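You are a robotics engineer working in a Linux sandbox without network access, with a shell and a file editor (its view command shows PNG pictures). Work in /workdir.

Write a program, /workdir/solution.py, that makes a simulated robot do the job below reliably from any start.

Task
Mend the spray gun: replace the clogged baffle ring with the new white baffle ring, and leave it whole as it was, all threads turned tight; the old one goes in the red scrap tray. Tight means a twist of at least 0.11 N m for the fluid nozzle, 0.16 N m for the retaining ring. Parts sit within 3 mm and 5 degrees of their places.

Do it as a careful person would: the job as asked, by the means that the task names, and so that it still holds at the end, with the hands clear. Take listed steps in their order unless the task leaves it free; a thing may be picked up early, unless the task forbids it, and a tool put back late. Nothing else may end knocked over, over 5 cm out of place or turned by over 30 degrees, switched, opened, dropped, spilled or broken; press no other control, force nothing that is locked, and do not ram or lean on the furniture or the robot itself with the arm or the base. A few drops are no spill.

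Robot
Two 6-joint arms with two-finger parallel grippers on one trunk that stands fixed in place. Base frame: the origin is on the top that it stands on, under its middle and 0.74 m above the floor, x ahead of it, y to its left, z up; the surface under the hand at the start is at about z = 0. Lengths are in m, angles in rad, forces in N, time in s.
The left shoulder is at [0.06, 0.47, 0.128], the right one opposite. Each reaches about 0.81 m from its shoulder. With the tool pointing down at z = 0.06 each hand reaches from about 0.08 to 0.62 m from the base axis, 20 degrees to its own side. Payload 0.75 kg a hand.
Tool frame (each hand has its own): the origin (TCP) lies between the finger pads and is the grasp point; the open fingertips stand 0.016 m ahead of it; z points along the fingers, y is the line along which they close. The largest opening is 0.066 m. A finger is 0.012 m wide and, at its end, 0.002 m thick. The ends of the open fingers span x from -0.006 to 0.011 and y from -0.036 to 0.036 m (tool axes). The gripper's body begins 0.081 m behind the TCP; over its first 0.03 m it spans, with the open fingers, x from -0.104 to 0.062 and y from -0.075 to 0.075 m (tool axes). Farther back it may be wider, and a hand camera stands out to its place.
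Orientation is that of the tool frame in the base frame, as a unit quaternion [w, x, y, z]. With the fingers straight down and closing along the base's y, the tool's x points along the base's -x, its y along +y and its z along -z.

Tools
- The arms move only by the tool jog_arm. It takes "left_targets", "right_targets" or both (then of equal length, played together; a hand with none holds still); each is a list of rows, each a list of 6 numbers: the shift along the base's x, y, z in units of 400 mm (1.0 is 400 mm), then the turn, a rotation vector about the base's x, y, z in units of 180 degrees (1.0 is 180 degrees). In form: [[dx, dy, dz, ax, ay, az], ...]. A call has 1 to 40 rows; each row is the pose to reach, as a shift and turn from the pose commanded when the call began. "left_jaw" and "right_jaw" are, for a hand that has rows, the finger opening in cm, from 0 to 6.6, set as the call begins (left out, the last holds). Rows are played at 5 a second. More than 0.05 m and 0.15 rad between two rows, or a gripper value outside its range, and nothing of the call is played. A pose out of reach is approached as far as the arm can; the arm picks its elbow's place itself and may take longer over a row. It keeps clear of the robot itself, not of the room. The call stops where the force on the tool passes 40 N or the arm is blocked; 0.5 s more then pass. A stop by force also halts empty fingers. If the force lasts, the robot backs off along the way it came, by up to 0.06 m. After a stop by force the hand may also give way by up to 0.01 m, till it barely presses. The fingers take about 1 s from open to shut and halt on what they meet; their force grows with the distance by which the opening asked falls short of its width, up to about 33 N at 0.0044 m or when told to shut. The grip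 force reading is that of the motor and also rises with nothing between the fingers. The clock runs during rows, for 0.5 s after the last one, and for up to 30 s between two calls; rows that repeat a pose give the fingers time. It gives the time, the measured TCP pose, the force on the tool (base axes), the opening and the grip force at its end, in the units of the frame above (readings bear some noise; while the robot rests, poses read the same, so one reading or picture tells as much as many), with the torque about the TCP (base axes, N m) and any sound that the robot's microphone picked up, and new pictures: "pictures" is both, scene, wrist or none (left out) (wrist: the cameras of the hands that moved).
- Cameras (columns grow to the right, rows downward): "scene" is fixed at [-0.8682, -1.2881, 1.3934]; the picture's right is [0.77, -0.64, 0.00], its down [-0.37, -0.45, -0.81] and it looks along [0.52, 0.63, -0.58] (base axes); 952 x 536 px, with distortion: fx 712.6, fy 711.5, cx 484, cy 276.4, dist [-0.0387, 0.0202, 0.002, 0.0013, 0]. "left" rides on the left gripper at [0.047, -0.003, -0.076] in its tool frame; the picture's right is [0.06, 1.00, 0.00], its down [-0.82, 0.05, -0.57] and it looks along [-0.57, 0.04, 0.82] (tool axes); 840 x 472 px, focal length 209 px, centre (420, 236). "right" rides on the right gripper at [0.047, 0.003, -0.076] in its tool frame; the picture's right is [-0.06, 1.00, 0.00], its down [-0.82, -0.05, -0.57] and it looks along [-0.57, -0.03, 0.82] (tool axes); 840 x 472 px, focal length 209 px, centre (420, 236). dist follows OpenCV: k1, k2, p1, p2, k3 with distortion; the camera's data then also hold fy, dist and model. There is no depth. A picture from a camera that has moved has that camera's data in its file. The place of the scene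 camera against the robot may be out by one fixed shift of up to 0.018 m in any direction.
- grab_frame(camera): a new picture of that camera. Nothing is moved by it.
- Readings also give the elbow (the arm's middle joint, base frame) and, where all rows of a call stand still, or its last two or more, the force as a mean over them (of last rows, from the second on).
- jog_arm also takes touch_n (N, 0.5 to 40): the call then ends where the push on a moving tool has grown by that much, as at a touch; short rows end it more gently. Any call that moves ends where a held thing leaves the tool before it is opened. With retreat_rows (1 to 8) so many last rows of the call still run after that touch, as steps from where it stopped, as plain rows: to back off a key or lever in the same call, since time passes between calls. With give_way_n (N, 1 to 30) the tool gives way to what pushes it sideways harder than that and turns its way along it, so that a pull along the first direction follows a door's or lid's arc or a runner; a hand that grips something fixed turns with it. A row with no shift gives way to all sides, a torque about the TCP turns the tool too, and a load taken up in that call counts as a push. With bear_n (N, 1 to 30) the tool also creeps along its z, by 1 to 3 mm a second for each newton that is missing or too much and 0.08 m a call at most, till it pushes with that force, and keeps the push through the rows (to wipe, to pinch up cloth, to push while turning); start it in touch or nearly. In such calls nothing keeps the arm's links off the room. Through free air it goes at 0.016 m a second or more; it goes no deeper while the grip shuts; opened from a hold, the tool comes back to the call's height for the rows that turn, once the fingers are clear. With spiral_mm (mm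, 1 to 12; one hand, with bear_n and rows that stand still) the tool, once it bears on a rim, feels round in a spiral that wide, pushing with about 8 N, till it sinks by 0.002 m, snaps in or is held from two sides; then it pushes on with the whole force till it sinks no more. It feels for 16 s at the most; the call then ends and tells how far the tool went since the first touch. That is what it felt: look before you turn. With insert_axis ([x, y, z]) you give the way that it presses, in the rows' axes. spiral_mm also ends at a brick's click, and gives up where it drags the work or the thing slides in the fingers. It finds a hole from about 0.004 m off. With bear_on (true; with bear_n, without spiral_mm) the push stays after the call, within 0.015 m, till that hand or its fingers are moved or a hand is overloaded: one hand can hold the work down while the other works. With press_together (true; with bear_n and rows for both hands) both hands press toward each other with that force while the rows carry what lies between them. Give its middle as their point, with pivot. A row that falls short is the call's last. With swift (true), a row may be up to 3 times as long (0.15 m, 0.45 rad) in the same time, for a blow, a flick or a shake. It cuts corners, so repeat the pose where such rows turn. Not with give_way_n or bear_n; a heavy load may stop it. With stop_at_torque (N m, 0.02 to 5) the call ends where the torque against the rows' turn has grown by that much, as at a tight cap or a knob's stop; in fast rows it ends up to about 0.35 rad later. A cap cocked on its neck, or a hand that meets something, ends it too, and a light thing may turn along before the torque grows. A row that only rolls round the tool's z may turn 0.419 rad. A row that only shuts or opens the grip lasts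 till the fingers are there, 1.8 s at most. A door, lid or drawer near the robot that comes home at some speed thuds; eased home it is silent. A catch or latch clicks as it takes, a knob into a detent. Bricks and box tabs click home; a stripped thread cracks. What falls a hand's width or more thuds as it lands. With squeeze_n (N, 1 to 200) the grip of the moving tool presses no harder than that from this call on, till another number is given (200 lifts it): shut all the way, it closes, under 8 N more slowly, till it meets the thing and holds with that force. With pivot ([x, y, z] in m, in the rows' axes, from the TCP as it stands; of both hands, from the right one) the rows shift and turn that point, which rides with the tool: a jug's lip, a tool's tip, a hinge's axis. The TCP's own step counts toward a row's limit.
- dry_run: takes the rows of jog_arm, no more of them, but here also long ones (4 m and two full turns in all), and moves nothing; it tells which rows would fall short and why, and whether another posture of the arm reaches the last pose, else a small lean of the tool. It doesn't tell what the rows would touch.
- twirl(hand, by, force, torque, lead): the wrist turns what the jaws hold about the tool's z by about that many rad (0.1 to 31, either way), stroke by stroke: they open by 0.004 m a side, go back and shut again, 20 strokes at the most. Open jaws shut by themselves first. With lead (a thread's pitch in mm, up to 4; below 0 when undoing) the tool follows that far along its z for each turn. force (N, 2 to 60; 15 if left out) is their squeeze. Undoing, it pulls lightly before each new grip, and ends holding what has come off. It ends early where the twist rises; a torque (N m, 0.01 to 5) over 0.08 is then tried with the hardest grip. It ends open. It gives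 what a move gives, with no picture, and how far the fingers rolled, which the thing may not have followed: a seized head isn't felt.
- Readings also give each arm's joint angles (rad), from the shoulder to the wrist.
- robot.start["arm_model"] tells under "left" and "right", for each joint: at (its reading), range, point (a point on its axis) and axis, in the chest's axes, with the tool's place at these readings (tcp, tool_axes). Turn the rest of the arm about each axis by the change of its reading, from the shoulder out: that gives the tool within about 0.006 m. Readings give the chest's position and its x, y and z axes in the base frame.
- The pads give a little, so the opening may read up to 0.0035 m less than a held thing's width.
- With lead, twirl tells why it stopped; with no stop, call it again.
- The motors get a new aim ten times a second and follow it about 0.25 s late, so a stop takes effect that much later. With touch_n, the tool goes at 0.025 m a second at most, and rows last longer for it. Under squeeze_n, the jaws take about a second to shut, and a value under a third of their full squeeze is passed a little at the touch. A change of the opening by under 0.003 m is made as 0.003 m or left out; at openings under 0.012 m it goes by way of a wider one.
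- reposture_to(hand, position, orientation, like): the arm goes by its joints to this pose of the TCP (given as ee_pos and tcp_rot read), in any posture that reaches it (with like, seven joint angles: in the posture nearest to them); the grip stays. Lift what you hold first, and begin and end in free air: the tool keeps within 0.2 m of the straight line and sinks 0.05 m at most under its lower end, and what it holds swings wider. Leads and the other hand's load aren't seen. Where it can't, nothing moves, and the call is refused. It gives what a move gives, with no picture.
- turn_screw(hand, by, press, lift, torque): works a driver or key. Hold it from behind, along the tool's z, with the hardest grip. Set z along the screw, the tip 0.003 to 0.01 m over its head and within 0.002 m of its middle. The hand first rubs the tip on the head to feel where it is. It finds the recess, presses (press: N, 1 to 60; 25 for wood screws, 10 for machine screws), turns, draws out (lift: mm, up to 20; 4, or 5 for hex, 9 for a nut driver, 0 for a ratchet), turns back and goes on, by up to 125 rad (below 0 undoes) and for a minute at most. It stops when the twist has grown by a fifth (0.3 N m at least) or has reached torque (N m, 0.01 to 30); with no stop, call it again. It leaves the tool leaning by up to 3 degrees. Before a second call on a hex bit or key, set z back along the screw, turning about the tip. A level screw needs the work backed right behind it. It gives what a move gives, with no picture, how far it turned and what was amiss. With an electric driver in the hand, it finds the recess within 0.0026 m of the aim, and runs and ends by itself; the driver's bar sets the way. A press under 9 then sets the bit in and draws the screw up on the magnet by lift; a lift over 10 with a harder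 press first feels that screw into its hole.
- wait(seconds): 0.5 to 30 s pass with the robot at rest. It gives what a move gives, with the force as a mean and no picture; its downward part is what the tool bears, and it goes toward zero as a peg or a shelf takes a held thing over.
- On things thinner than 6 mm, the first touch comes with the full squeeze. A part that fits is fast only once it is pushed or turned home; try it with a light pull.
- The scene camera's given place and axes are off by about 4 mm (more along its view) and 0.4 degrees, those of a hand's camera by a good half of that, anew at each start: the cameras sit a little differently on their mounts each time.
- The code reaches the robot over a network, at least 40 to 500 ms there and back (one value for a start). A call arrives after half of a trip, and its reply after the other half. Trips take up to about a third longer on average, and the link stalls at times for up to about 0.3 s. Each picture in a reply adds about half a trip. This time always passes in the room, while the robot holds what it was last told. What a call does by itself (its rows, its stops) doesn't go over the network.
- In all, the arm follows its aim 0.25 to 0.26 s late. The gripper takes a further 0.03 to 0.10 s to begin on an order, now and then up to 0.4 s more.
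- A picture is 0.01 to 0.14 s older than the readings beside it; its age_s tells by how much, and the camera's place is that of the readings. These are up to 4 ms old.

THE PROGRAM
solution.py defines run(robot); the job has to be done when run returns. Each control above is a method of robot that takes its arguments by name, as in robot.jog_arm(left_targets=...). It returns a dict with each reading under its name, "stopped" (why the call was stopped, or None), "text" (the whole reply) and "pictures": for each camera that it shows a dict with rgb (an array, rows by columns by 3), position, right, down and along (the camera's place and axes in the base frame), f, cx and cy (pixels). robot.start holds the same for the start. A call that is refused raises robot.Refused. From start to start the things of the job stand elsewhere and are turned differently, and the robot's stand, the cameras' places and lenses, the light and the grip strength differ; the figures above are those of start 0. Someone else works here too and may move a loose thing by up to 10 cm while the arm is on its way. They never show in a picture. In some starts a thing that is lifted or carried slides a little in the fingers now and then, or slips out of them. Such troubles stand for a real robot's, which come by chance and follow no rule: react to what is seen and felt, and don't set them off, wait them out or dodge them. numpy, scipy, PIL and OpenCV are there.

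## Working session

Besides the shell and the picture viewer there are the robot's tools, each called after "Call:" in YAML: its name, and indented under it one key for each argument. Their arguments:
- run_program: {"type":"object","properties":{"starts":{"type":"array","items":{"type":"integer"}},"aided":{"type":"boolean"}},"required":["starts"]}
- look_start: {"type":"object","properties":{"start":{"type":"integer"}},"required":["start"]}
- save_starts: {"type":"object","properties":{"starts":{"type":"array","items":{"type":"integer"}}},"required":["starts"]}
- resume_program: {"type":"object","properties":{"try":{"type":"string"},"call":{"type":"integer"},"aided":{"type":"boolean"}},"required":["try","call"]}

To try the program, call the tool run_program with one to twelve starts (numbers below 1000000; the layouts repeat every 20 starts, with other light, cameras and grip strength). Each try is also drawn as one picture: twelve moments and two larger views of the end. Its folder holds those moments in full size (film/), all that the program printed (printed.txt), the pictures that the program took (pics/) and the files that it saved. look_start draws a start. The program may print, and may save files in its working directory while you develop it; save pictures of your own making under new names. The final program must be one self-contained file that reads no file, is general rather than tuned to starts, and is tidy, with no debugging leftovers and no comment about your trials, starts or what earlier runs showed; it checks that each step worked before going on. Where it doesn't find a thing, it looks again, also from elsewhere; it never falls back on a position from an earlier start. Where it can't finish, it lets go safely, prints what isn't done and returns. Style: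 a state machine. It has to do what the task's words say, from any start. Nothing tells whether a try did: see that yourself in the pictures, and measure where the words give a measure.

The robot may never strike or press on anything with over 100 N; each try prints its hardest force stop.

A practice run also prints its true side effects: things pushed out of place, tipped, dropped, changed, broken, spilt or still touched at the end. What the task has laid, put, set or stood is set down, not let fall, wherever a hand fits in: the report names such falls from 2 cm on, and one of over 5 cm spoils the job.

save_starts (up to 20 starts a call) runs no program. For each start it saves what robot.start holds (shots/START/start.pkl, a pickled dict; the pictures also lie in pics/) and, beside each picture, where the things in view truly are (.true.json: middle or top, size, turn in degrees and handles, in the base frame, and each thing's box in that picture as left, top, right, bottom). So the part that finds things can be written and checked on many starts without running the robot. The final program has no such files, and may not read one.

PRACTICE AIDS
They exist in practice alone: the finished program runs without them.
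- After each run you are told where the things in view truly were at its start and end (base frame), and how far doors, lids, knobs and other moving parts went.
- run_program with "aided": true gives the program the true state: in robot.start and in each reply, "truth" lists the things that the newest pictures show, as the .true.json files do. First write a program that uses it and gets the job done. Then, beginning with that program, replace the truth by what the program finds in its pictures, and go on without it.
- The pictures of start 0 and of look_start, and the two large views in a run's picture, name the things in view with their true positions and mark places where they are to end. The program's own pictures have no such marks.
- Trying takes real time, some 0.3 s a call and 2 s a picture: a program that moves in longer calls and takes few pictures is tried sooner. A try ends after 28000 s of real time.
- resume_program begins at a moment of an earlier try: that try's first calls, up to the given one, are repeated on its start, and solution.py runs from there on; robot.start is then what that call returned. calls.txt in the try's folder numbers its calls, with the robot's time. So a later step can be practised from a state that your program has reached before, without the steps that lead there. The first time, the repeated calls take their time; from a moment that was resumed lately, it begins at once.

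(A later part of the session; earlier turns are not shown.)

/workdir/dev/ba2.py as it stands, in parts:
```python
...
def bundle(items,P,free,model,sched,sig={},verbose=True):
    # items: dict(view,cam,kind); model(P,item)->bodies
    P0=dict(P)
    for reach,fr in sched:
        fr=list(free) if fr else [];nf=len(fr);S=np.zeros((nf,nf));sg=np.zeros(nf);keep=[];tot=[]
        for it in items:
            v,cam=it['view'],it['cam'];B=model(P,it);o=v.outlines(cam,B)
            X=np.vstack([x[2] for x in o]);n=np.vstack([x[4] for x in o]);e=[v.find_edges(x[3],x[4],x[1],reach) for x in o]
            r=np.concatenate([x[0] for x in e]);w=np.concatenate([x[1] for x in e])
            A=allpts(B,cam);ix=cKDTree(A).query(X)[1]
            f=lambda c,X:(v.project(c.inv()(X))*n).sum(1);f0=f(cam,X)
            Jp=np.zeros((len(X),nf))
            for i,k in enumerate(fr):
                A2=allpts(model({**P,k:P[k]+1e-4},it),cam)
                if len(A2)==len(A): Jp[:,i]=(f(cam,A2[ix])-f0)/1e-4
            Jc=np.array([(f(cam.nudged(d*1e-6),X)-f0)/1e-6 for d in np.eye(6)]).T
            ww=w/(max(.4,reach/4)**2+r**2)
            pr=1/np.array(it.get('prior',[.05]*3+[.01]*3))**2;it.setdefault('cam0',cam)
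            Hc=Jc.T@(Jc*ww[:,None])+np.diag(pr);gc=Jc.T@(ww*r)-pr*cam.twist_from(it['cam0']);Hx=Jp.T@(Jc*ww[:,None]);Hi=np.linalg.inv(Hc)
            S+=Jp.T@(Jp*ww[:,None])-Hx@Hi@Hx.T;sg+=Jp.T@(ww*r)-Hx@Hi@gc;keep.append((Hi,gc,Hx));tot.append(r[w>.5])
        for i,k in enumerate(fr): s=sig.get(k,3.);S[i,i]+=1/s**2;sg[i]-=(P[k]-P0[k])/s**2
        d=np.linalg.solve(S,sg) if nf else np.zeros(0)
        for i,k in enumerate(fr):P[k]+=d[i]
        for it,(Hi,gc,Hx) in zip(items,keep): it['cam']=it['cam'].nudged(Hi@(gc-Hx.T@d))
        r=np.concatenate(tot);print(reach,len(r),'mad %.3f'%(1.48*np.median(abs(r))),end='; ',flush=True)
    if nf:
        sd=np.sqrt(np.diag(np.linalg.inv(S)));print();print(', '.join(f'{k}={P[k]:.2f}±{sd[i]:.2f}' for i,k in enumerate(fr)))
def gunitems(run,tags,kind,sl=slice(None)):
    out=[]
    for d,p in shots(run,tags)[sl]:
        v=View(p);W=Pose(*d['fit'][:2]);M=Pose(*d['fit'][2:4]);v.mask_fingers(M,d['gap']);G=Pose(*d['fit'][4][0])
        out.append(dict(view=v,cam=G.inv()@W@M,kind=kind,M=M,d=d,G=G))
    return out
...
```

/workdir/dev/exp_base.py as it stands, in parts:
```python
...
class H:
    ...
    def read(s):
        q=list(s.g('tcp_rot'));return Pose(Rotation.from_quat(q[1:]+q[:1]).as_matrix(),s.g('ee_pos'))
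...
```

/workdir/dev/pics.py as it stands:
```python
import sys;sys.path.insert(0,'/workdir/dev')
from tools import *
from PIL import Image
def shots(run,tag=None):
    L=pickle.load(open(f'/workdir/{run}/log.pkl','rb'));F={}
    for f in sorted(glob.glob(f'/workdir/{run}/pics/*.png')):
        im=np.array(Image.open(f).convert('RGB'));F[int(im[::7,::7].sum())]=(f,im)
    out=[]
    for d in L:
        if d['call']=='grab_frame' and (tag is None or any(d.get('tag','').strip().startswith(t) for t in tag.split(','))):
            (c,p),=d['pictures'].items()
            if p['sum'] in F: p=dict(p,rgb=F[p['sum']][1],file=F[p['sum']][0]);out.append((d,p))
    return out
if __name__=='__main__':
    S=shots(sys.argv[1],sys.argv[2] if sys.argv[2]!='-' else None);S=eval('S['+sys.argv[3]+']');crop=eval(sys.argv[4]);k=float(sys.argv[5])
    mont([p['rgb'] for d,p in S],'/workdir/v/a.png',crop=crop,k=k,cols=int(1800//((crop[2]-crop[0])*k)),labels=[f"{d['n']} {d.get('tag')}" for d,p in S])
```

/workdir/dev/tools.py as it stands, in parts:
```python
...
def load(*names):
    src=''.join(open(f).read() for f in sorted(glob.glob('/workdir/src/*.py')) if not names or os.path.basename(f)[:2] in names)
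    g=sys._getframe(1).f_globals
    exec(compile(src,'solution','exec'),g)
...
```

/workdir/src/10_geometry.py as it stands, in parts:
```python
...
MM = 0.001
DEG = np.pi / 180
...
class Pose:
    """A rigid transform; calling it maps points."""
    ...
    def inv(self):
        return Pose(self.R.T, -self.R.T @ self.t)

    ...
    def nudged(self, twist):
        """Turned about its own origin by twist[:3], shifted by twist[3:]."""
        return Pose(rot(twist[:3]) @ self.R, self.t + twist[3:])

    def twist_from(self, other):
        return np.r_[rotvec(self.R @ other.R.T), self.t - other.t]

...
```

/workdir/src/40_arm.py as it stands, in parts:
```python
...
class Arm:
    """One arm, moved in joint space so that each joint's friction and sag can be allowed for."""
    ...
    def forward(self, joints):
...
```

```bash
cd /workdir; head -24 runs/013_start9/printed.txt | cut -c1-170; python3 - <<'E'
import pickle,numpy as np
np.set_printoptions(precision=4,suppress=True)
s=pickle.load(open('shots/9/start.pkl','rb'));m=s['arm_model']['right'];print(m['point'][6],m['axis'][6],m['tcp'],m['tool_axes'])
from scipy.spatial.transform import Rotation as Ro
for st in (9,14,3,11):
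  s=pickle.load(open(f'shots/{st}/start.pkl','rb'))
  for c in ('right','left'):
    p=s['pictures'][c];w,x,y,z=s[c+'_tcp_rot'];R=Ro.from_quat([x,y,z,w]).as_matrix();print(st,c,R.T@(np.array(p['position'])-s[c+'_ee_pos']),R.T@p['along'],p['f'],p['cx'],p['cy'])
E
cat dev/fing.py | head -70
```

```text
cal True
first 4 rel [ -2.34  -3.71 251.26] lean [1.97 0.77] hd 2 gap 66.1 [(96, 137), (82, 82)] F [ -5.  -15.8  -8.3] 
210 6 rel [ -0.38   0.36 205.82] lean [ 0.1  -0.27] hd 0 gap 66.1 [(95, 124), (54, 54)] F [2.3 8.2 2.2] 
158 8 rel [ -0.69   0.52 155.74] lean [ 0.29 -0.22] hd 0 gap 66.1 [(63, 113), (48, 48)] F [2.2 7.5 0.2] 
158 10 rel [  0.37   0.3  157.22] lean [ 0.55 -0.38] hd 0 gap 66.1 [(65, 114), (48, 48)] F [ 1.6  4.8 -0.2] 
180 12 rel [  0.37  -0.05 157.62] lean [ 0.67 -0.48] hd 180 gap 66.1 [(71, 112), (49, 50)] F [3.7 8.8 2.7] 
0 14 rel [ -0.13   0.76 156.97] lean [ 0.24 -0.34] hd 0 gap 66.1 [(68, 114), (47, 48)] F [2.6 7.8 1.4] 
start0 17 rel [  0.51  -0.68 157.8 ] lean [ 0.41 -0.51] hd -76 gap 66.1 [(83, 105), (69, 69)] F [-4.  -8.3 -5. ] 
 shut 19 rel [ -0.24   0.22 158.38] lean [ 0.34 -0.43] hd -76 gap 45.5 [(70, 89), (70, 70)] F [2.5 7.1 2.1] [vice [196.  33.  83.] -83.0 0]
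 turned 21 rel [  0.06  -0.34 158.67] lean [ 0.46 -0.44] hd -138 gap 44.6 [(57, 88), (12, 12)] F [ 4.2 11.   5.5] [vice [196.  33.  83.] -83.0 0] [cap [210. -21. 173.] -8
 open 24 rel [ -0.72   1.16 158.73] lean [-0.31 -0.43] hd 0 gap 57.8 [(71, 110), (48, 49)] F [ 0.6  2.1 -0.6] 
start1 28 rel [  0.7    0.14 159.39] lean [-0.01 -0.51] hd -76 gap 57.8 [(87, 106), (70, 70)] F [-1.8 -3.9 -1.6] 
 shut 30 rel [ -0.79   0.19 160.2 ] lean [-0.19 -0.4 ] hd -76 gap 44.6 [(75, 90), (70, 70)] F [1.5 2.2 0.2] [vice [196.  33.  83.] -83.0 0]
 turned 32 rel [ -0.89   0.61 161.12] lean [ 0.01 -0.57] hd -139 gap 44.6 [(64, 95), (12, 12)] F [-2.6 -5.1  0.6] [vice [196.  33.  83.] -83.0 0] [cap [210. -21. 173.] -8
 open 35 rel [ -1.15   1.84 159.37] lean [-0.64 -0.18] hd 0 gap 57.8 [(65, 111), (48, 49)] F [ 1.8  2.7 -0.3] 
start2 43 rel [  0.41  -0.05 160.43] lean [-0.5  -0.42] hd -76 gap 57.8 [(84, 108), (72, 72)] F [ 0.1 -2.  -3.1] 
 shut 45 rel [  0.65   0.3  161.39] lean [-0.37 -0.5 ] hd -76 gap 45.2 [(69, 91), (72, 72)] F [-1.4 -4.   0.3] [vice [196.  33.  83.] -83.0 0]
 turned 47 rel [ -0.26  -0.37 162.23] lean [ 0.1  -0.66] hd -139 gap 44.8 [(57, 92), (12, 12)] F [-1.2 -1.  -0.1] [vice [196.  33.  83.] -83.0 0] [cap [210. -21. 173.] -8
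 open 50 rel [ -1.4    1.53 162.52] lean [-1.03 -0.3 ] hd 1 gap 57.8 [(60, 110), (48, 49)] F [ 2.6 11.3  4. ] 
start3 56 rel [  0.75  -0.16 160.3 ] lean [-0.14 -0.85] hd -76 gap 57.8 [(75, 108), (71, 72)] F [0.2 1.2 0.6] 
 shut 58 rel [ -0.74   0.42 161.21] lean [-0.32 -0.8 ] hd -76 gap 45.2 [(70, 92), (72, 72)] F [-2.  -7.5  0.3] [vice [196.  33.  83.] -83.0 0]
 turned 60 rel [ -1.09   0.93 162.66] lean [ 0.14 -1.26] hd -138 gap 44.8 [(57, 94), (12, 12)] F [-2.6 -6.8  0.6] [vice [196.  33.  83.] -83.0 0] [cap [210. -22. 173.] -8
 open 63 rel [ -0.97   1.6  162.15] lean [-0.67 -0.67] hd 0 gap 58.0 [(64, 111), (49, 49)] F [-1.8 -3.1 -2.3] 
start4 71 rel [  1.11   0.62 162.02] lean [-0.35 -0.83] hd -76 gap 58.0 [(72, 106), (73, 73)] F [1.6 1.8 0.1] 
[0.2624, -0.1217, 0.2712] [-0.0096, -0.0122, -0.9999] [0.2615, -0.1229, 0.1762] [[-1.0, -0.0047, 0.0089], [-0.0049, 0.9999, -0.0122], [-0.0088, -0.0122, -0.9999]]
9 right [ 0.046   0.003  -0.0766] [-0.5725 -0.0339  0.8192] 208.9 420.0 236.0
9 left [ 0.0475 -0.0028 -0.0751] [-0.5732  0.0357  0.8185] 208.9 420.0 236.0
14 right [ 0.0461  0.0027 -0.0768] [-0.5743 -0.0347  0.818 ] 208.9 420.0 236.0
14 left [ 0.047  -0.0028 -0.0749] [-0.5745  0.0371  0.8176] 208.9 420.0 236.0
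3 right [ 0.0468  0.0035 -0.0765] [-0.5732 -0.0331  0.8189] 208.9 420.0 236.0
3 left [ 0.0471 -0.0029 -0.0754] [-0.5731  0.0353  0.8187] 208.9 420.0 236.0
11 right [ 0.0461  0.0026 -0.0766] [-0.5745 -0.0341  0.8178] 208.9 420.0 236.0
11 left [ 0.047  -0.0025 -0.0752] [-0.5733  0.0353  0.8185] 208.9 420.0 236.0
import sys;sys.path.insert(0,'dev')
from ba import *
from lib0 import q2R
from scipy.optimize import least_squares
import ba1
np.set_printoptions(precision=5)
NOM={'right':Pose(rot([-0.4683,-0.4975,1.5752]),[.047,.003,-.076]),'left':Pose(rot([-0.4903,-0.4607,1.4596]),[.047,-.003,-.076])}
S=[pickle.load(open(f'shots/{s}/start.pkl','rb')) for s in range(20)]
obs=[] # pic, gap, mount id
ids={}
def add(d,h,key):
    ids.setdefault((h,key),len(ids));obs.append((Pic(d['pictures'][h]),d[h+'_finger_gap'],ids[(h,key)]))
for s,d in enumerate(S):
    for h in NOM: add(d,h,s)
for d in pickle.load(open('runs/002_start0/log.pkl','rb')):
    if d['tag']=='jaw' and d['right_finger_gap']>.015: add(d,'right',0)
for d in ba1.L[::4]: add(d,'right',9)
keys=list(ids)
# corners: A (outer, back), 1, 2, C
F=np.array([[.018,.024,-.02],[.006,.0005,.016],[-.006,0.,.016],[-.013,0.0,-.02]])
def pts(F,gap):
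    X=[];T=[];O=[]
    for sg in(-1,1):
        Q=F+[0,gap/2,0];Q=Q*[1,sg,1];mid=Q.mean(0)
        for i,(n,a,b) in enumerate([(14,.1,.93),(4,.25,.75),(14,.07,.95)]):
            u=np.linspace(a,b,n)[:,None];X.append(Q[i]+u*(Q[i+1]-Q[i]));T.append(np.tile(Q[i+1]-Q[i],(n,1)));O.append(np.tile(mid,(n,1)))
    return np.vstack(X),np.vstack(T),np.vstack(O)
def meas(pic,M,F,gap,reach):
    X,T,O=pts(F,gap);ci=M.inv();uv=pic.project(ci(X));t=pic.project(ci(X+1e-3*T))-uv;t/=np.linalg.norm(t,axis=1,keepdims=True)
    n=np.c_[-t[:,1],t[:,0]];n*=np.sign(((uv-pic.project(ci(O)))*n).sum(1))[:,None]
    off,w=pic.find(uv,n,'dark',reach);return uv+off[:,None]*n,n,w,w>=0,uv
free=[(0,0),(0,1),(1,0),(1,1),(2,0),(2,2),(2,1),(3,0),(3,1)]
def unpack(x):
    G=F.copy()
    for i,f in enumerate(free):G[f]+=x[i]
    D=x[len(free):].reshape(-1,6)
    return G,[Pose(rot(D[i,:3])@NOM[k[0]].R,NOM[k[0]].t+D[i,3:]) for i,k in enumerate(keys)],D
x=np.zeros(len(free)+6*len(keys))
for reach in[14,12,8,4,2,2]:
    G,M,D=unpack(x);ms=[meas(p,M[i],G,g,reach) for p,g,i in obs]
    def res(x):
        G,M,D=unpack(x);r=[((m[0]-p.project(M[i].inv()(pts(G,g)[0])))*m[1]).sum(1)*np.sqrt(m[2]) for (p,g,i),m in zip(obs,ms)]
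        return np.r_[np.concatenate(r)/.3,(D/([.003]*3+[.002]*3)).ravel(),x[:len(free)]/.01]
    for it in range(2):
        r=res(x);J=np.array([(res(x+e*1e-6)-r)/1e-6 for e in np.eye(len(x))]).T
        w=1/(1+(r/max(1.5,reach))**2);w[-len(x):]=1
        x=x-np.linalg.solve(J.T@(J*w[:,None]),J.T@(w*r))
    print(reach,1.48*np.median(abs(r[r!=0]))*.3)
G,M,D=unpack(x);print(G)
np.set_printoptions(precision=2)
for h in NOM:
    d=D[[i for i,k in enumerate(keys) if k[0]==h]];print(h,np.degrees(d[:,:3]).mean(0),np.degrees(d[:,:3]).std(0),d[:,3:].mean(0)*1e3,d[:,3:].std(0)*1e3)
for k in[('right',0),('right',9)]: print(k,np.degrees(D[ids[k],:3]),D[ids[k],3:]*1e3)
# roll axis from the sweep
P,cams=pickle.load(open('dev/ba1.pkl','rb'));Mo=M[ids[('right',9)]]
for i in range(2,15):
    d=ba1.L[i];T=Pose(q2R(d['right_tcp_rot']),d['right_ee_pos']);W=cams[i]@Mo.inv()
    print(i,np.degrees(rotvec(W.R@T.R.T)),(W.t-T.t)*1e3,d['right_joint angles'][-1])
mont([draw(obs[i][0],ms[i],(240,160,600,330),2) for i in[0,1,10,42]],'v/a.png',None,1,2)
```

```bash
cd /workdir; cat > dev/he2.py <<'E'
from pics import *
load('10','20','30','40')
class R: start=pickle.load(open('shots/9/start.pkl','rb'))
A=Arm(R,'right');U=np.r_[[DEG]*3,[MM]*3]
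for run,tags in [('013','158,180,0,start0,start1'),('014','cap'),('020','start,end')]:
    L=pickle.load(open(f'runs/{run}_start9/log.pkl','rb'));last=None;k=0
    for d in L:
        if 'right_joint angles' in d: last=d
        if 'fit' in d and any(d['tag'].strip().startswith(t) for t in tags.split(',')) and k<10:
            k+=1;W=Pose(*d['fit'][:2]);q=np.array(last['right_joint angles'])[A.JOINTS];rd=A.forward(q)[0]
            print(run,d['tag'][:5],'hd %4.0f'%(W.yaw/DEG),'q6 %.2f'%q[5],W.twist_from(rd)/U,'fk-ee',(rd.t-last['right_ee_pos'])/MM,'M',Pose(*d['fit'][2:4]).t/MM)
E
python3 dev/he2.py
```

```text
013 158 hd    0 q6 1.27 [-0.55 -1.13  2.22  0.24  2.17 -4.2 ] fk-ee [ 0.5  -0.02 -0.26] M [ 48.68   5.18 -78.5 ]
013 158 hd    0 q6 1.27 [-0.5  -1.11  2.16  0.51  2.13 -4.22] fk-ee [ 0.03 -0.16 -0.15] M [ 48.68   5.18 -78.5 ]
013 180 hd  180 q6 -1.87 [-0.85 -1.04  2.02  0.08  1.69 -4.77] fk-ee [-0.18  0.03  0.29] M [ 48.68   5.18 -78.5 ]
013 0 hd    0 q6 1.27 [-0.55 -1.11  2.22  0.61  2.07 -4.53] fk-ee [ 0.33 -0.14 -0.01] M [ 48.68   5.18 -78.5 ]
013 start hd  -76 q6 2.59 [-0.65 -1.26  2.14  0.34  1.77 -4.96] fk-ee [ 0.45 -0.26  0.66] M [ 48.68   5.18 -78.5 ]
013 start hd  -76 q6 2.60 [-0.68 -1.24  2.02  0.62  1.13 -4.81] fk-ee [-0.19  0.29 -0.01] M [ 48.68   5.18 -78.5 ]
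014 cap hd  -80 q6 2.67 [-0.71 -1.25  2.03  0.41  1.93 -3.35] fk-ee [-0.35  0.52  0.5 ] M [ 48.68   5.18 -78.5 ]
014 cap hd  -40 q6 1.97 [-0.72 -0.74  2.04  1.73  2.54 -4.21] fk-ee [0.27 0.14 0.34] M [ 48.68   5.18 -78.5 ]
014 cap hd    0 q6 1.28 [-0.56 -0.91  2.11  1.16  3.34 -2.82] fk-ee [ 0.13 -0.19 -0.34] M [ 48.68   5.18 -78.5 ]
014 cap hd   45 q6 0.50 [-0.85 -0.89  2.05  0.59  4.08 -3.63] fk-ee [-0.2  -0.3   0.25] M [ 48.68   5.18 -78.5 ]
014 cap hd   90 q6 -0.30 [-0.86 -0.87  2.04  0.43  3.21 -4.54] fk-ee [ 0.1  -0.02 -0.02] M [ 48.68   5.18 -78.5 ]
014 cap hd  135 q6 -1.08 [-0.9  -1.17  2.01 -0.5   2.99 -3.47] fk-ee [-0.09  0.2  -0.29] M [ 48.68   5.18 -78.5 ]
014 cap hd  180 q6 -1.87 [-0.7  -1.11  1.86 -1.02  2.59 -2.94] fk-ee [ 0.64 -0.    0.24] M [ 48.68   5.18 -78.5 ]
014 cap hd -145 q6 -2.48 [-0.77 -1.31  1.8   0.24  2.99 -2.68] fk-ee [-0.69 -0.02 -0.39] M [ 48.68   5.18 -78.5 ]
014 cap hd  -80 q6 2.69 [-0.56 -1.36  1.9  -0.49  0.3  -3.47] fk-ee [ 0.29 -0.    0.14] M [ 48.68   5.18 -78.5 ]
014 cap hd  -40 q6 2.02 [-0.07 -0.94  2.13  0.96  0.64 -4.46] fk-ee [ 0.26 -0.16 -0.21] M [ 48.68   5.18 -78.5 ]
020 start hd -138 q6 -2.62 [-0.52 -1.97  2.06 -2.41  0.32 -8.49] fk-ee [ 0.26 -0.12  0.67] M [ 48.68   5.18 -78.5 ]
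020 end hd  -75 q6 2.58 [-0.25 -1.51  1.76 -0.53 -0.2  -7.21] fk-ee [ 0.14 -0.04  0.39] M [ 48.68   5.18 -78.5 ]
020 start hd -139 q6 -2.60 [-0.01 -2.1   2.   -3.38 -0.89 -9.01] fk-ee [0.5  0.22 0.37] M [ 48.68   5.18 -78.5 ]
020 end hd  -77 q6 2.59 [ 0.03 -1.24  0.87 -2.68 -0.98 -7.46] fk-ee [0.35 0.22 0.42] M [ 48.68   5.18 -78.5 ]
020 start hd -140 q6 -2.60 [ 0.09 -2.22  0.99 -5.25 -0.77 -8.69] fk-ee [-0.22  0.06  0.15] M [ 48.68   5.18 -78.5 ]
020 end hd  -78 q6 2.59 [-0.16 -1.63  0.08 -4.54 -0.63 -6.71] fk-ee [ 0.13  0.09 -0.06] M [ 48.68   5.18 -78.5 ]
020 start hd -141 q6 -2.59 [-0.05 -2.18  0.52 -6.64 -1.27 -9.08] fk-ee [0.15 0.12 0.46] M [ 48.68   5.18 -78.5 ]
```

```bash
cd /workdir; python3 - <<'E'
s=open('dev/ba2.py').read()
old=s[s.index("            pr=1/np.array(it.get"):s.index("            S+=Jp.T")]
new='''            pr=1/np.array(it.get('prior',[.05]*3+[.01]*3))**2;it.setdefault('cam0',cam)
            c0=it['camf'](P) if 'camf' in it else it['cam0'];Mi=it['M'].inv()
            tw=lambda c,c0:(c@Mi).twist_from(c0@Mi);e0=tw(cam,c0)
            Kp=np.array([(tw(cam,it['camf']({**P,k:P[k]+1e-3}))-e0)/1e-3 if 'camf' in it and k[0] in 'EM' else np.zeros(6) for k in fr]).reshape(nf,6).T
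            Kc=np.array([(tw(cam.nudged(d*1e-6),c0)-e0)/1e-6 for d in np.eye(6)]).T
            tot.append(r[w>.5]);it['e0']=e0
            Jp=np.vstack([Jp,Kp]);Jc=np.vstack([Jc,Kc]);r=np.r_[r,-e0];ww=np.r_[ww,pr]
            Hc=Jc.T@(Jc*ww[:,None]);gc=Jc.T@(ww*r);Hx=Jp.T@(Jc*ww[:,None]);Hi=np.linalg.inv(Hc)
'''
s=s.replace(old,new).replace(";tot.append(r[w>.5])\n        for i,k","\n        for i,k").replace("for i,k in enumerate(fr):\n                A2","for i,k in enumerate(fr):\n                if k[0] in 'EM': continue\n                A2")
open('dev/ba2.py','w').write(s)
E
cat > dev/ba7.py <<'E'
from ba6 import *
load('40')
class R: start=pickle.load(open('shots/9/start.pkl','rb'))
A=Arm(R,'right');U=np.r_[[DEG]*3,[MM]*3]
P,_=pickle.load(open('dev/ba6.pkl','rb'));_,C=pickle.load(open('dev/ba3.pkl','rb'))
I=[]
for run,tags,kind,sl in [('017','bare','bare',slice(None)),('017','post','post',slice(None)),('015','noz','noz',slice(None)),('014','cap','cap',slice(0,24,2)),('013','first,210,158,180,start0','ring',slice(None))]:
    L=pickle.load(open(f'runs/{run}_start9/log.pkl','rb'))
    for it in gunitems(f'runs/{run}_start9',tags,kind,sl):
        d=[x for x in L if x['n']<it['d']['n'] and 'right_joint angles' in x][-1];rd=A.forward(np.array(d['right_joint angles'])[A.JOINTS])[0]
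        it['camf']=lambda P,rd=rd,it=it:it['G'].inv()@rd.nudged(np.array([P[f'E{i}'] for i in range(6)])*U)@it['M'].nudged(np.array([P[f'M{i}'] for i in range(6)])*U)
        it['prior']=np.array([.15,.15,.15,.5,.5,.7])*U;I.append(it)
for it,c in zip(I,C): it['cam']=Pose(*c)
I=I[:16]+I[24:32]+I[32:48:2]+I[48:]
P.update({f'E{i}':v for i,v in enumerate([-.45,-1.1,2.05,.1,1.7,-7.8])});P.update({f'M{i}':0 for i in range(6)})
free='py px0 px1 pz jx0 jx1 jy0 jy1 jz nr nr2 nz tr tz br br2 bz hr cr cz ch h0 h1 h2 h3 hy hz cyaw sr sr2 sz ir iz rr rr2 rb fr fz E0 E1 E2 E3 E4 E5 M0 M1 M3 M4'.split()
bundle(I,P,free,model,[(3,1),(3,1),(3,1),(3,1),(2,1),(2,1),(2,1)],sig=dict(iz=.3,tz=.3,bz=.3,fz=.5,M0=.15,M1=.15,M3=.1,M4=.1))
print(np.sqrt((np.array([it['e0'] for it in I])**2).mean(0))/U)
pickle.dump((P,[(it['cam'].R,it['cam'].t) for it in I]),open('dev/ba7.pkl','wb'))
E
time python3 dev/ba7.py
```

```text
3 7676 mad 0.516; 3 8023 mad 0.394; 3 8124 mad 0.377; 3 8129 mad 0.368; 2 7985 mad 0.350; 2 7958 mad 0.333; 2 7943 mad 0.320; 
py=51.25±0.14, px0=-131.16±0.41, px1=41.10±0.15, pz=5.81±0.60, jx0=-116.54±0.27, jx1=-52.31±0.14, jy0=15.42±0.05, jy1=39.24±0.09, jz=80.95±0.29, nr=18.63±0.04, nr2=18.59±0.04, nz=144.14±0.15, tr=4.13±0.02, tz=165.13±0.13, br=16.90±0.05, br2=17.47±0.05, bz=152.96±0.14, hr=5.18±0.05, cr=13.96±0.04, cz=180.79±0.11, ch=3.37±0.02, h0=7.44±0.03, h1=13.46±0.05, h2=10.74±0.03, h3=13.18±0.03, hy=3.86±0.02, hz=191.70±0.13, cyaw=2.69±0.11, sr=10.01±0.06, sr2=10.08±0.06, sz=166.55±0.19, ir=2.02±0.03, iz=181.49±0.14, rr=23.81±0.06, rr2=23.90±0.06, rb=14.53±0.05, fr=16.56±0.06, fz=153.12±0.25, E0=-0.71±0.04, E1=-1.07±0.02, E2=2.06±0.02, E3=0.26±0.07, E4=2.07±0.07, E5=-1.85±0.25, M0=-0.17±0.02, M1=0.26±0.04, M3=-0.27±0.09, M4=-0.11±0.06
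[0.09 0.09 0.06 0.39 0.43 0.6 ]
real	2m14.217s
user	2m13.437s
sys	0m0.657s
```

```bash
cd /workdir; python3 - <<'E'
s=open('dev/ba7.py').read()
s=s.replace("P,_=pickle.load(open('dev/ba6.pkl','rb'));_,C=pickle.load(open('dev/ba3.pkl','rb'))","P,C=pickle.load(open('dev/ba7.pkl','rb'))")
s=s.replace("for it,c in zip(I,C): it['cam']=Pose(*c)\nI=I[:16]+I[24:32]+I[32:48:2]+I[48:]","I=I[:16]+I[24:32]+I[32:48:2]+I[48:]\nfor it,c in zip(I,C): it['cam']=Pose(*c)")
s=s.replace("P.update({f'E{i}':v for i,v in enumerate([-.45,-1.1,2.05,.1,1.7,-7.8])});P.update({f'M{i}':0 for i in range(6)})","P.update(py=50,rr=23.5,br=16.5,br2=16.5,iz=181,tz=165,bz=153.5,hz=191,fz=153.5,pz=8)")
s=s.replace("sig=dict(iz=.3,tz=.3,bz=.3,fz=.5,M0=.15,M1=.15,M3=.1,M4=.1)","sig=dict(py=.05,rr=.05,br=.05,iz=.2,tz=.2,bz=.3,hz=.3,fz=.3,M0=.3,M1=.3,M3=2,M4=2)").replace("open('dev/ba7.pkl','wb')","open('dev/ba8.pkl','wb')").replace("[(3,1),(3,1),(3,1),(3,1),","[(3,1),(3,1),(3,1),")
open('dev/ba8.py','w').write(s)
E
time python3 dev/ba8.py
```

```text
3 8088 mad 0.721; 3 7875 mad 0.374; 3 7941 mad 0.343; 2 7821 mad 0.327; 2 7753 mad 0.310; 2 7768 mad 0.308; 
py=50.09±0.05, px0=-128.25±0.21, px1=40.14±0.11, pz=9.53±0.28, jx0=-114.16±0.14, jx1=-51.13±0.09, jy0=15.36±0.05, jy1=38.43±0.04, jz=82.67±0.17, nr=18.20±0.04, nr2=18.15±0.04, nz=144.59±0.13, tr=4.04±0.02, tz=165.10±0.10, br=16.47±0.03, br2=16.46±0.04, bz=153.36±0.12, hr=5.04±0.05, cr=13.65±0.03, cz=180.53±0.09, ch=3.30±0.02, h0=7.27±0.03, h1=13.09±0.04, h2=10.48±0.03, h3=12.90±0.03, hy=3.78±0.02, hz=191.17±0.09, cyaw=2.70±0.11, sr=9.77±0.06, sr2=9.83±0.06, sz=166.63±0.18, ir=1.97±0.03, iz=181.25±0.11, rr=23.39±0.04, rr2=23.36±0.06, rb=14.17±0.05, fr=16.17±0.06, fz=153.39±0.21, E0=-0.70±0.04, E1=-1.08±0.02, E2=2.06±0.02, E3=0.23±0.07, E4=2.06±0.07, E5=-4.05±0.17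, M0=-0.17±0.02, M1=0.32±0.04, M3=-1.75±0.15, M4=-0.29±0.08
[0.09 0.09 0.06 0.38 0.39 0.41]
real	1m51.431s
user	1m50.887s
sys	0m0.654s
```

```bash
cd /workdir && ls && wc -l src/*.py dev/*.py && cat src/10_geometry.py
```

```text
__pycache__
dev
pics
runs
shots
solution.py
src
start0
v
   238 src/10_geometry.py
   184 src/20_vision.py
    48 src/30_models.py
   145 src/40_arm.py
    48 src/45_eye.py
    76 dev/ba.py
    24 dev/ba1.py
    48 dev/ba2.py
    19 dev/ba3.py
    10 dev/ba4.py
    14 dev/ba5.py
    22 dev/ba6.py
    19 dev/ba7.py
    19 dev/ba8.py
   111 dev/core0.py
    32 dev/e1.py
    26 dev/e10.py
    18 dev/e11.py
    21 dev/e12.py
    13 dev/e13.py
    14 dev/e14.py
    13 dev/e15.py
    27 dev/e2.py
    11 dev/e3.py
    28 dev/e4.py
    14 dev/e5.py
    19 dev/e6.py
    13 dev/e7.py
    47 dev/e8.py
    31 dev/e9.py
    84 dev/exp_base.py
    59 dev/fing.py
    27 dev/harness.py
    17 dev/he.py
    11 dev/he2.py
    23 dev/id1.py
     7 dev/id2.py
     8 dev/id3.py
    10 dev/id4.py
    10 dev/id5.py
    13 dev/id6.py
    17 dev/kin.py
    17 dev/lay.py
    32 dev/lib0.py
    14 dev/mont.py
     9 dev/ov.py
     9 dev/ovh.py
    16 dev/pics.py
    19 dev/plot.py
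     1 dev/state.py
    24 dev/t1.py
    15 dev/t2.py
    20 dev/t3.py
    27 dev/t4.py
    25 dev/tools.py
    23 dev/tri.py
    67 dev/x.py
  1956 total
import itertools

import cv2
import numpy as np
from scipy.spatial import ConvexHull
from scipy.spatial.transform import Rotation

MM = 0.001
DEG = np.pi / 180
UP = np.array([0.0, 0.0, 1.0])


# ---------------------------------------------------------------- geometry

def rot(vector):
    return Rotation.from_rotvec(vector).as_matrix()


def rotvec(matrix):
    return Rotation.from_matrix(matrix).as_rotvec()


def unit(vector):
    return vector / (np.linalg.norm(vector, axis=-1, keepdims=True) + 1e-12)


def ramp(x, low, high):
    return np.clip((x - low) / (high - low), 0, 1)


def wrap(angle, period=2 * np.pi):
    return (angle + period / 2) % period - period / 2


def swing(a, b):
    """The shortest rotation that takes direction a to direction b."""
    axis = np.cross(a, b)
    return rot(unit(axis) * np.arctan2(np.linalg.norm(axis), np.dot(a, b)))


def downward(heading):
    """Tool orientation with the fingers straight down, turned about the vertical."""
    return rot(UP * heading) @ np.diag([-1.0, 1.0, -1.0])


class Pose:
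    """A rigid transform; calling it maps points."""

    def __init__(self, R=None, t=(0, 0, 0)):
        self.R = np.eye(3) if R is None else np.array(R, float)
        self.t = np.array(t, float)

    @staticmethod
    def upright(x, y, z=0.0, yaw=0.0):
        return Pose(rot(UP * yaw), [x, y, z])

    def __matmul__(self, other):
        return Pose(self.R @ other.R, self.R @ other.t + self.t)

    def __call__(self, points):
        return np.asarray(points) @ self.R.T + self.t

    def inv(self):
        return Pose(self.R.T, -self.R.T @ self.t)

    def shifted(self, shift):
        return Pose(self.R, self.t + shift)

    def nudged(self, twist):
        """Turned about its own origin by twist[:3], shifted by twist[3:]."""
        return Pose(rot(twist[:3]) @ self.R, self.t + twist[3:])

    def twist_from(self, other):
        return np.r_[rotvec(self.R @ other.R.T), self.t - other.t]

    @property
    def yaw(self):
        return np.arctan2(-self.R[0, 1], self.R[1, 1])

    @property
    def tilt(self):
        return np.arccos(min(1.0, abs(self.R[2, 2])))


# ------------------------------------------------------------------ solids
# A solid gives points on its outline as seen from an eye (with their tangents and a point
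# inside), and tells which other points it hides. Sizes are given in millimetres.

class Box:
    """A box with rounded edges."""

    def __init__(self, x, y, z, colour=None, radius=0.0, spacing=6.0):
        self.low, self.high = np.sort([x, y, z], axis=1).T * MM
        self.colour, self.radius = colour, radius * MM
        self.middle = (self.low + self.high) / 2
        half = (self.high - self.low) / 2 - self.radius
        points, tangents, across = [], [], []
        for axis in range(3):
            count = int(2 * half[axis] / (spacing * MM))
            first, second = np.eye(3)[(axis + 1) % 3], np.eye(3)[(axis + 2) % 3]
            for a, b in [(1, 1), (1, -1), (-1, 1), (-1, -1)]:
                for along in (np.arange(count) + 0.5) / max(count, 1) * 2 - 1:
                    points.append(self.middle + half * (np.eye(3)[axis] * along + a * first + b * second))
                    tangents.append(np.eye(3)[axis])
                    across.append([a * first, b * second])
        self.points, self.tangents, self.across = map(np.array, (points, tangents, across))

    def outline(self, eye):
        view = np.einsum('nij,nj->ni', self.across, eye - self.points)
        sine = np.minimum(self.radius / (np.linalg.norm(view, axis=1, keepdims=True) + 1e-9), 1)
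        view = unit(view)
        side = np.sign(view[:, :1] - view[:, 1:]) * view[:, ::-1] * [-1, 1]
        normal = sine * view + np.sqrt(1 - sine ** 2) * side
        seen = normal.min(axis=1) >= 0
        points = self.points + self.radius * np.einsum('ni,nij->nj', normal, self.across)
        return points[seen], self.tangents[seen], np.tile(self.middle, (seen.sum(), 1))

    def hides(self, eye, points):
        ray = points - eye + 1e-9
        grow = 0.8 * MM - 0.3 * self.radius
        a, b = (self.low - grow - eye) / ray, (self.high + grow - eye) / ray
        return blocks(ray, np.minimum(a, b).max(axis=1), np.maximum(a, b).min(axis=1))


class Drum:
    """A cylinder about the z axis. `rims` names what of it gives a dependable edge: the far or near
    half of its top rim, the rim of a bore, the near half of its bottom rim, its sides."""

    def __init__(self, radius, z, colour=None, rims='far near', count=48):
        self.radius, (self.bottom, self.top) = radius * MM, np.array(z) * MM
        self.colour, self.rims = colour, rims.split()
        angles = np.arange(count) * 2 * np.pi / count
        self.out = np.c_[np.cos(angles), np.sin(angles), np.zeros(count)]

    def outline(self, eye):
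        facing = self.out @ eye > self.radius
        parts = []
        for name, z, seen, inside in [('far', self.top, ~facing, 0), ('near', self.top, facing, 0),
                                      ('bore', self.top, facing | ~facing, 2), ('bottom', self.bottom, facing, 0)]:
            if name in self.rims:
                rim = self.out[seen] * self.radius
                parts.append((rim + UP * z, np.cross(UP, self.out[seen]), rim * inside + UP * z))
        distance = np.hypot(eye[0], eye[1])
        if 'sides' in self.rims and distance > 1.3 * self.radius:
            heights = np.arange(self.bottom + 2 * MM, self.top - MM, 3 * MM)[:, None] * UP
            for sign in (-1, 1):
                angle = np.arctan2(eye[1], eye[0]) + sign * np.arccos(self.radius / distance)
                foot = self.radius * np.array([np.cos(angle), np.sin(angle), 0])
                parts.append((foot + heights, np.tile(UP, (len(heights), 1)), heights))
        return tuple(np.vstack(column) for column in zip(*parts))

    def hides(self, eye, points):
        ray = points - eye + 1e-9
        grow = 0.6 * MM
        a, b = (ray[:, :2] ** 2).sum(axis=1), ray[:, :2] @ eye[:2]
        square = b * b - a * (eye[:2] @ eye[:2] - (self.radius + grow) ** 2)
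        root = np.sqrt(np.maximum(square, 0))
        low, high = (self.bottom - grow - eye[2]) / ray[:, 2], (self.top + grow - eye[2]) / ray[:, 2]
        return (square > 0) & blocks(ray, np.maximum((-b - root) / a, np.minimum(low, high)),
                                     np.minimum((-b + root) / a, np.maximum(low, high)))


class Wedge:
    """A block that tapers in x from its foot to its top; all its edges in sight count."""

    colour = 'metal'

    def __init__(self, foot, top, y, z):
        corners = np.array([[a, b, height] for height, x in zip(z, (foot, top)) for a in x for b in y]) * MM
        self.middle = corners.mean(axis=0)
        self.planes = np.unique(ConvexHull(corners).equations.round(9), axis=0)
        on = abs(np.c_[corners, np.ones(8)] @ self.planes.T) < 1e-7
        points, tangents, faces = [], [], []
        for a, b in itertools.combinations(range(8), 2):
            edge = corners[b] - corners[a]
            if (on[a] & on[b]).sum() == 2 and np.linalg.norm(edge) > 4 * MM:
                for share in (0.2, 0.4, 0.6, 0.8):
                    points.append(corners[a] + share * edge)
                    tangents.append(unit(edge))
                    faces.append(on[a] & on[b])
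        self.points, self.tangents, self.faces = map(np.array, (points, tangents, faces))

    def outline(self, eye):
        seen = (self.faces & (self.planes @ np.r_[eye, 1] > 0)).any(axis=1)
        return self.points[seen], self.tangents[seen], np.tile(self.middle, (seen.sum(), 1))

    def hides(self, eye, points):
        ray = points - eye
        slope = ray @ self.planes[:, :3].T + 1e-12
        crossing = (0.6 * MM - self.planes @ np.r_[eye, 1]) / slope
        return blocks(ray, np.where(slope < 0, crossing, -9).max(axis=1), np.where(slope > 0, crossing, 9).min(axis=1))


class Finger:
    """The three straight edges of a fingertip as the hand camera sees them, in the tool frame."""

    CORNERS = np.array([[16.3, 17.0, -20], [9.3, 0.4, 16], [-0.55, 0.0, 15], [-13.4, 3.6, -20]]) * MM
    colour = 'dark'

    def __init__(self, side, gap):
        self.corners = (self.CORNERS + [0, gap / 2, 0]) * [1, side, 1]

    def outline(self, eye):
        points, tangents = [], []
        for i, shares in enumerate([np.linspace(.1, .93, 14), np.linspace(.25, .75, 4), np.linspace(.07, .95, 14)]):
            edge = self.corners[i + 1] - self.corners[i]
            points.append(self.corners[i] + shares[:, None] * edge)
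            tangents.append(np.tile(unit(edge), (len(shares), 1)))
        points = np.vstack(points)
        return points, np.vstack(tangents), np.tile(self.corners.mean(axis=0), (len(points), 1))

    def hides(self, eye, points):
        return np.zeros(len(points), bool)


class Blind:
    """A solid that only hides others."""

    colour = None

    def __init__(self, solid):
        self.hides = solid.hides


def blocks(ray, enter, leave):
    return (enter < leave) & (leave > 0) & (enter < 1 - 2.5 * MM / np.linalg.norm(ray, axis=1))


class Body:
    """Solids at a pose. `slack` is how far a fit may expect it to be off: turn (3), shift (3)."""

    def __init__(self, solids, pose, slack=(0,) * 6):
        self.solids, self.pose, self.slack = solids, pose, np.array(slack, float)
        self.support = self.edges = 0.0


def slack(tilt=0.0, yaw=0.0, xy=0.0, z=0.0):
    return np.array([tilt * DEG, tilt * DEG, yaw * DEG, xy * MM, xy * MM, z * MM])
```

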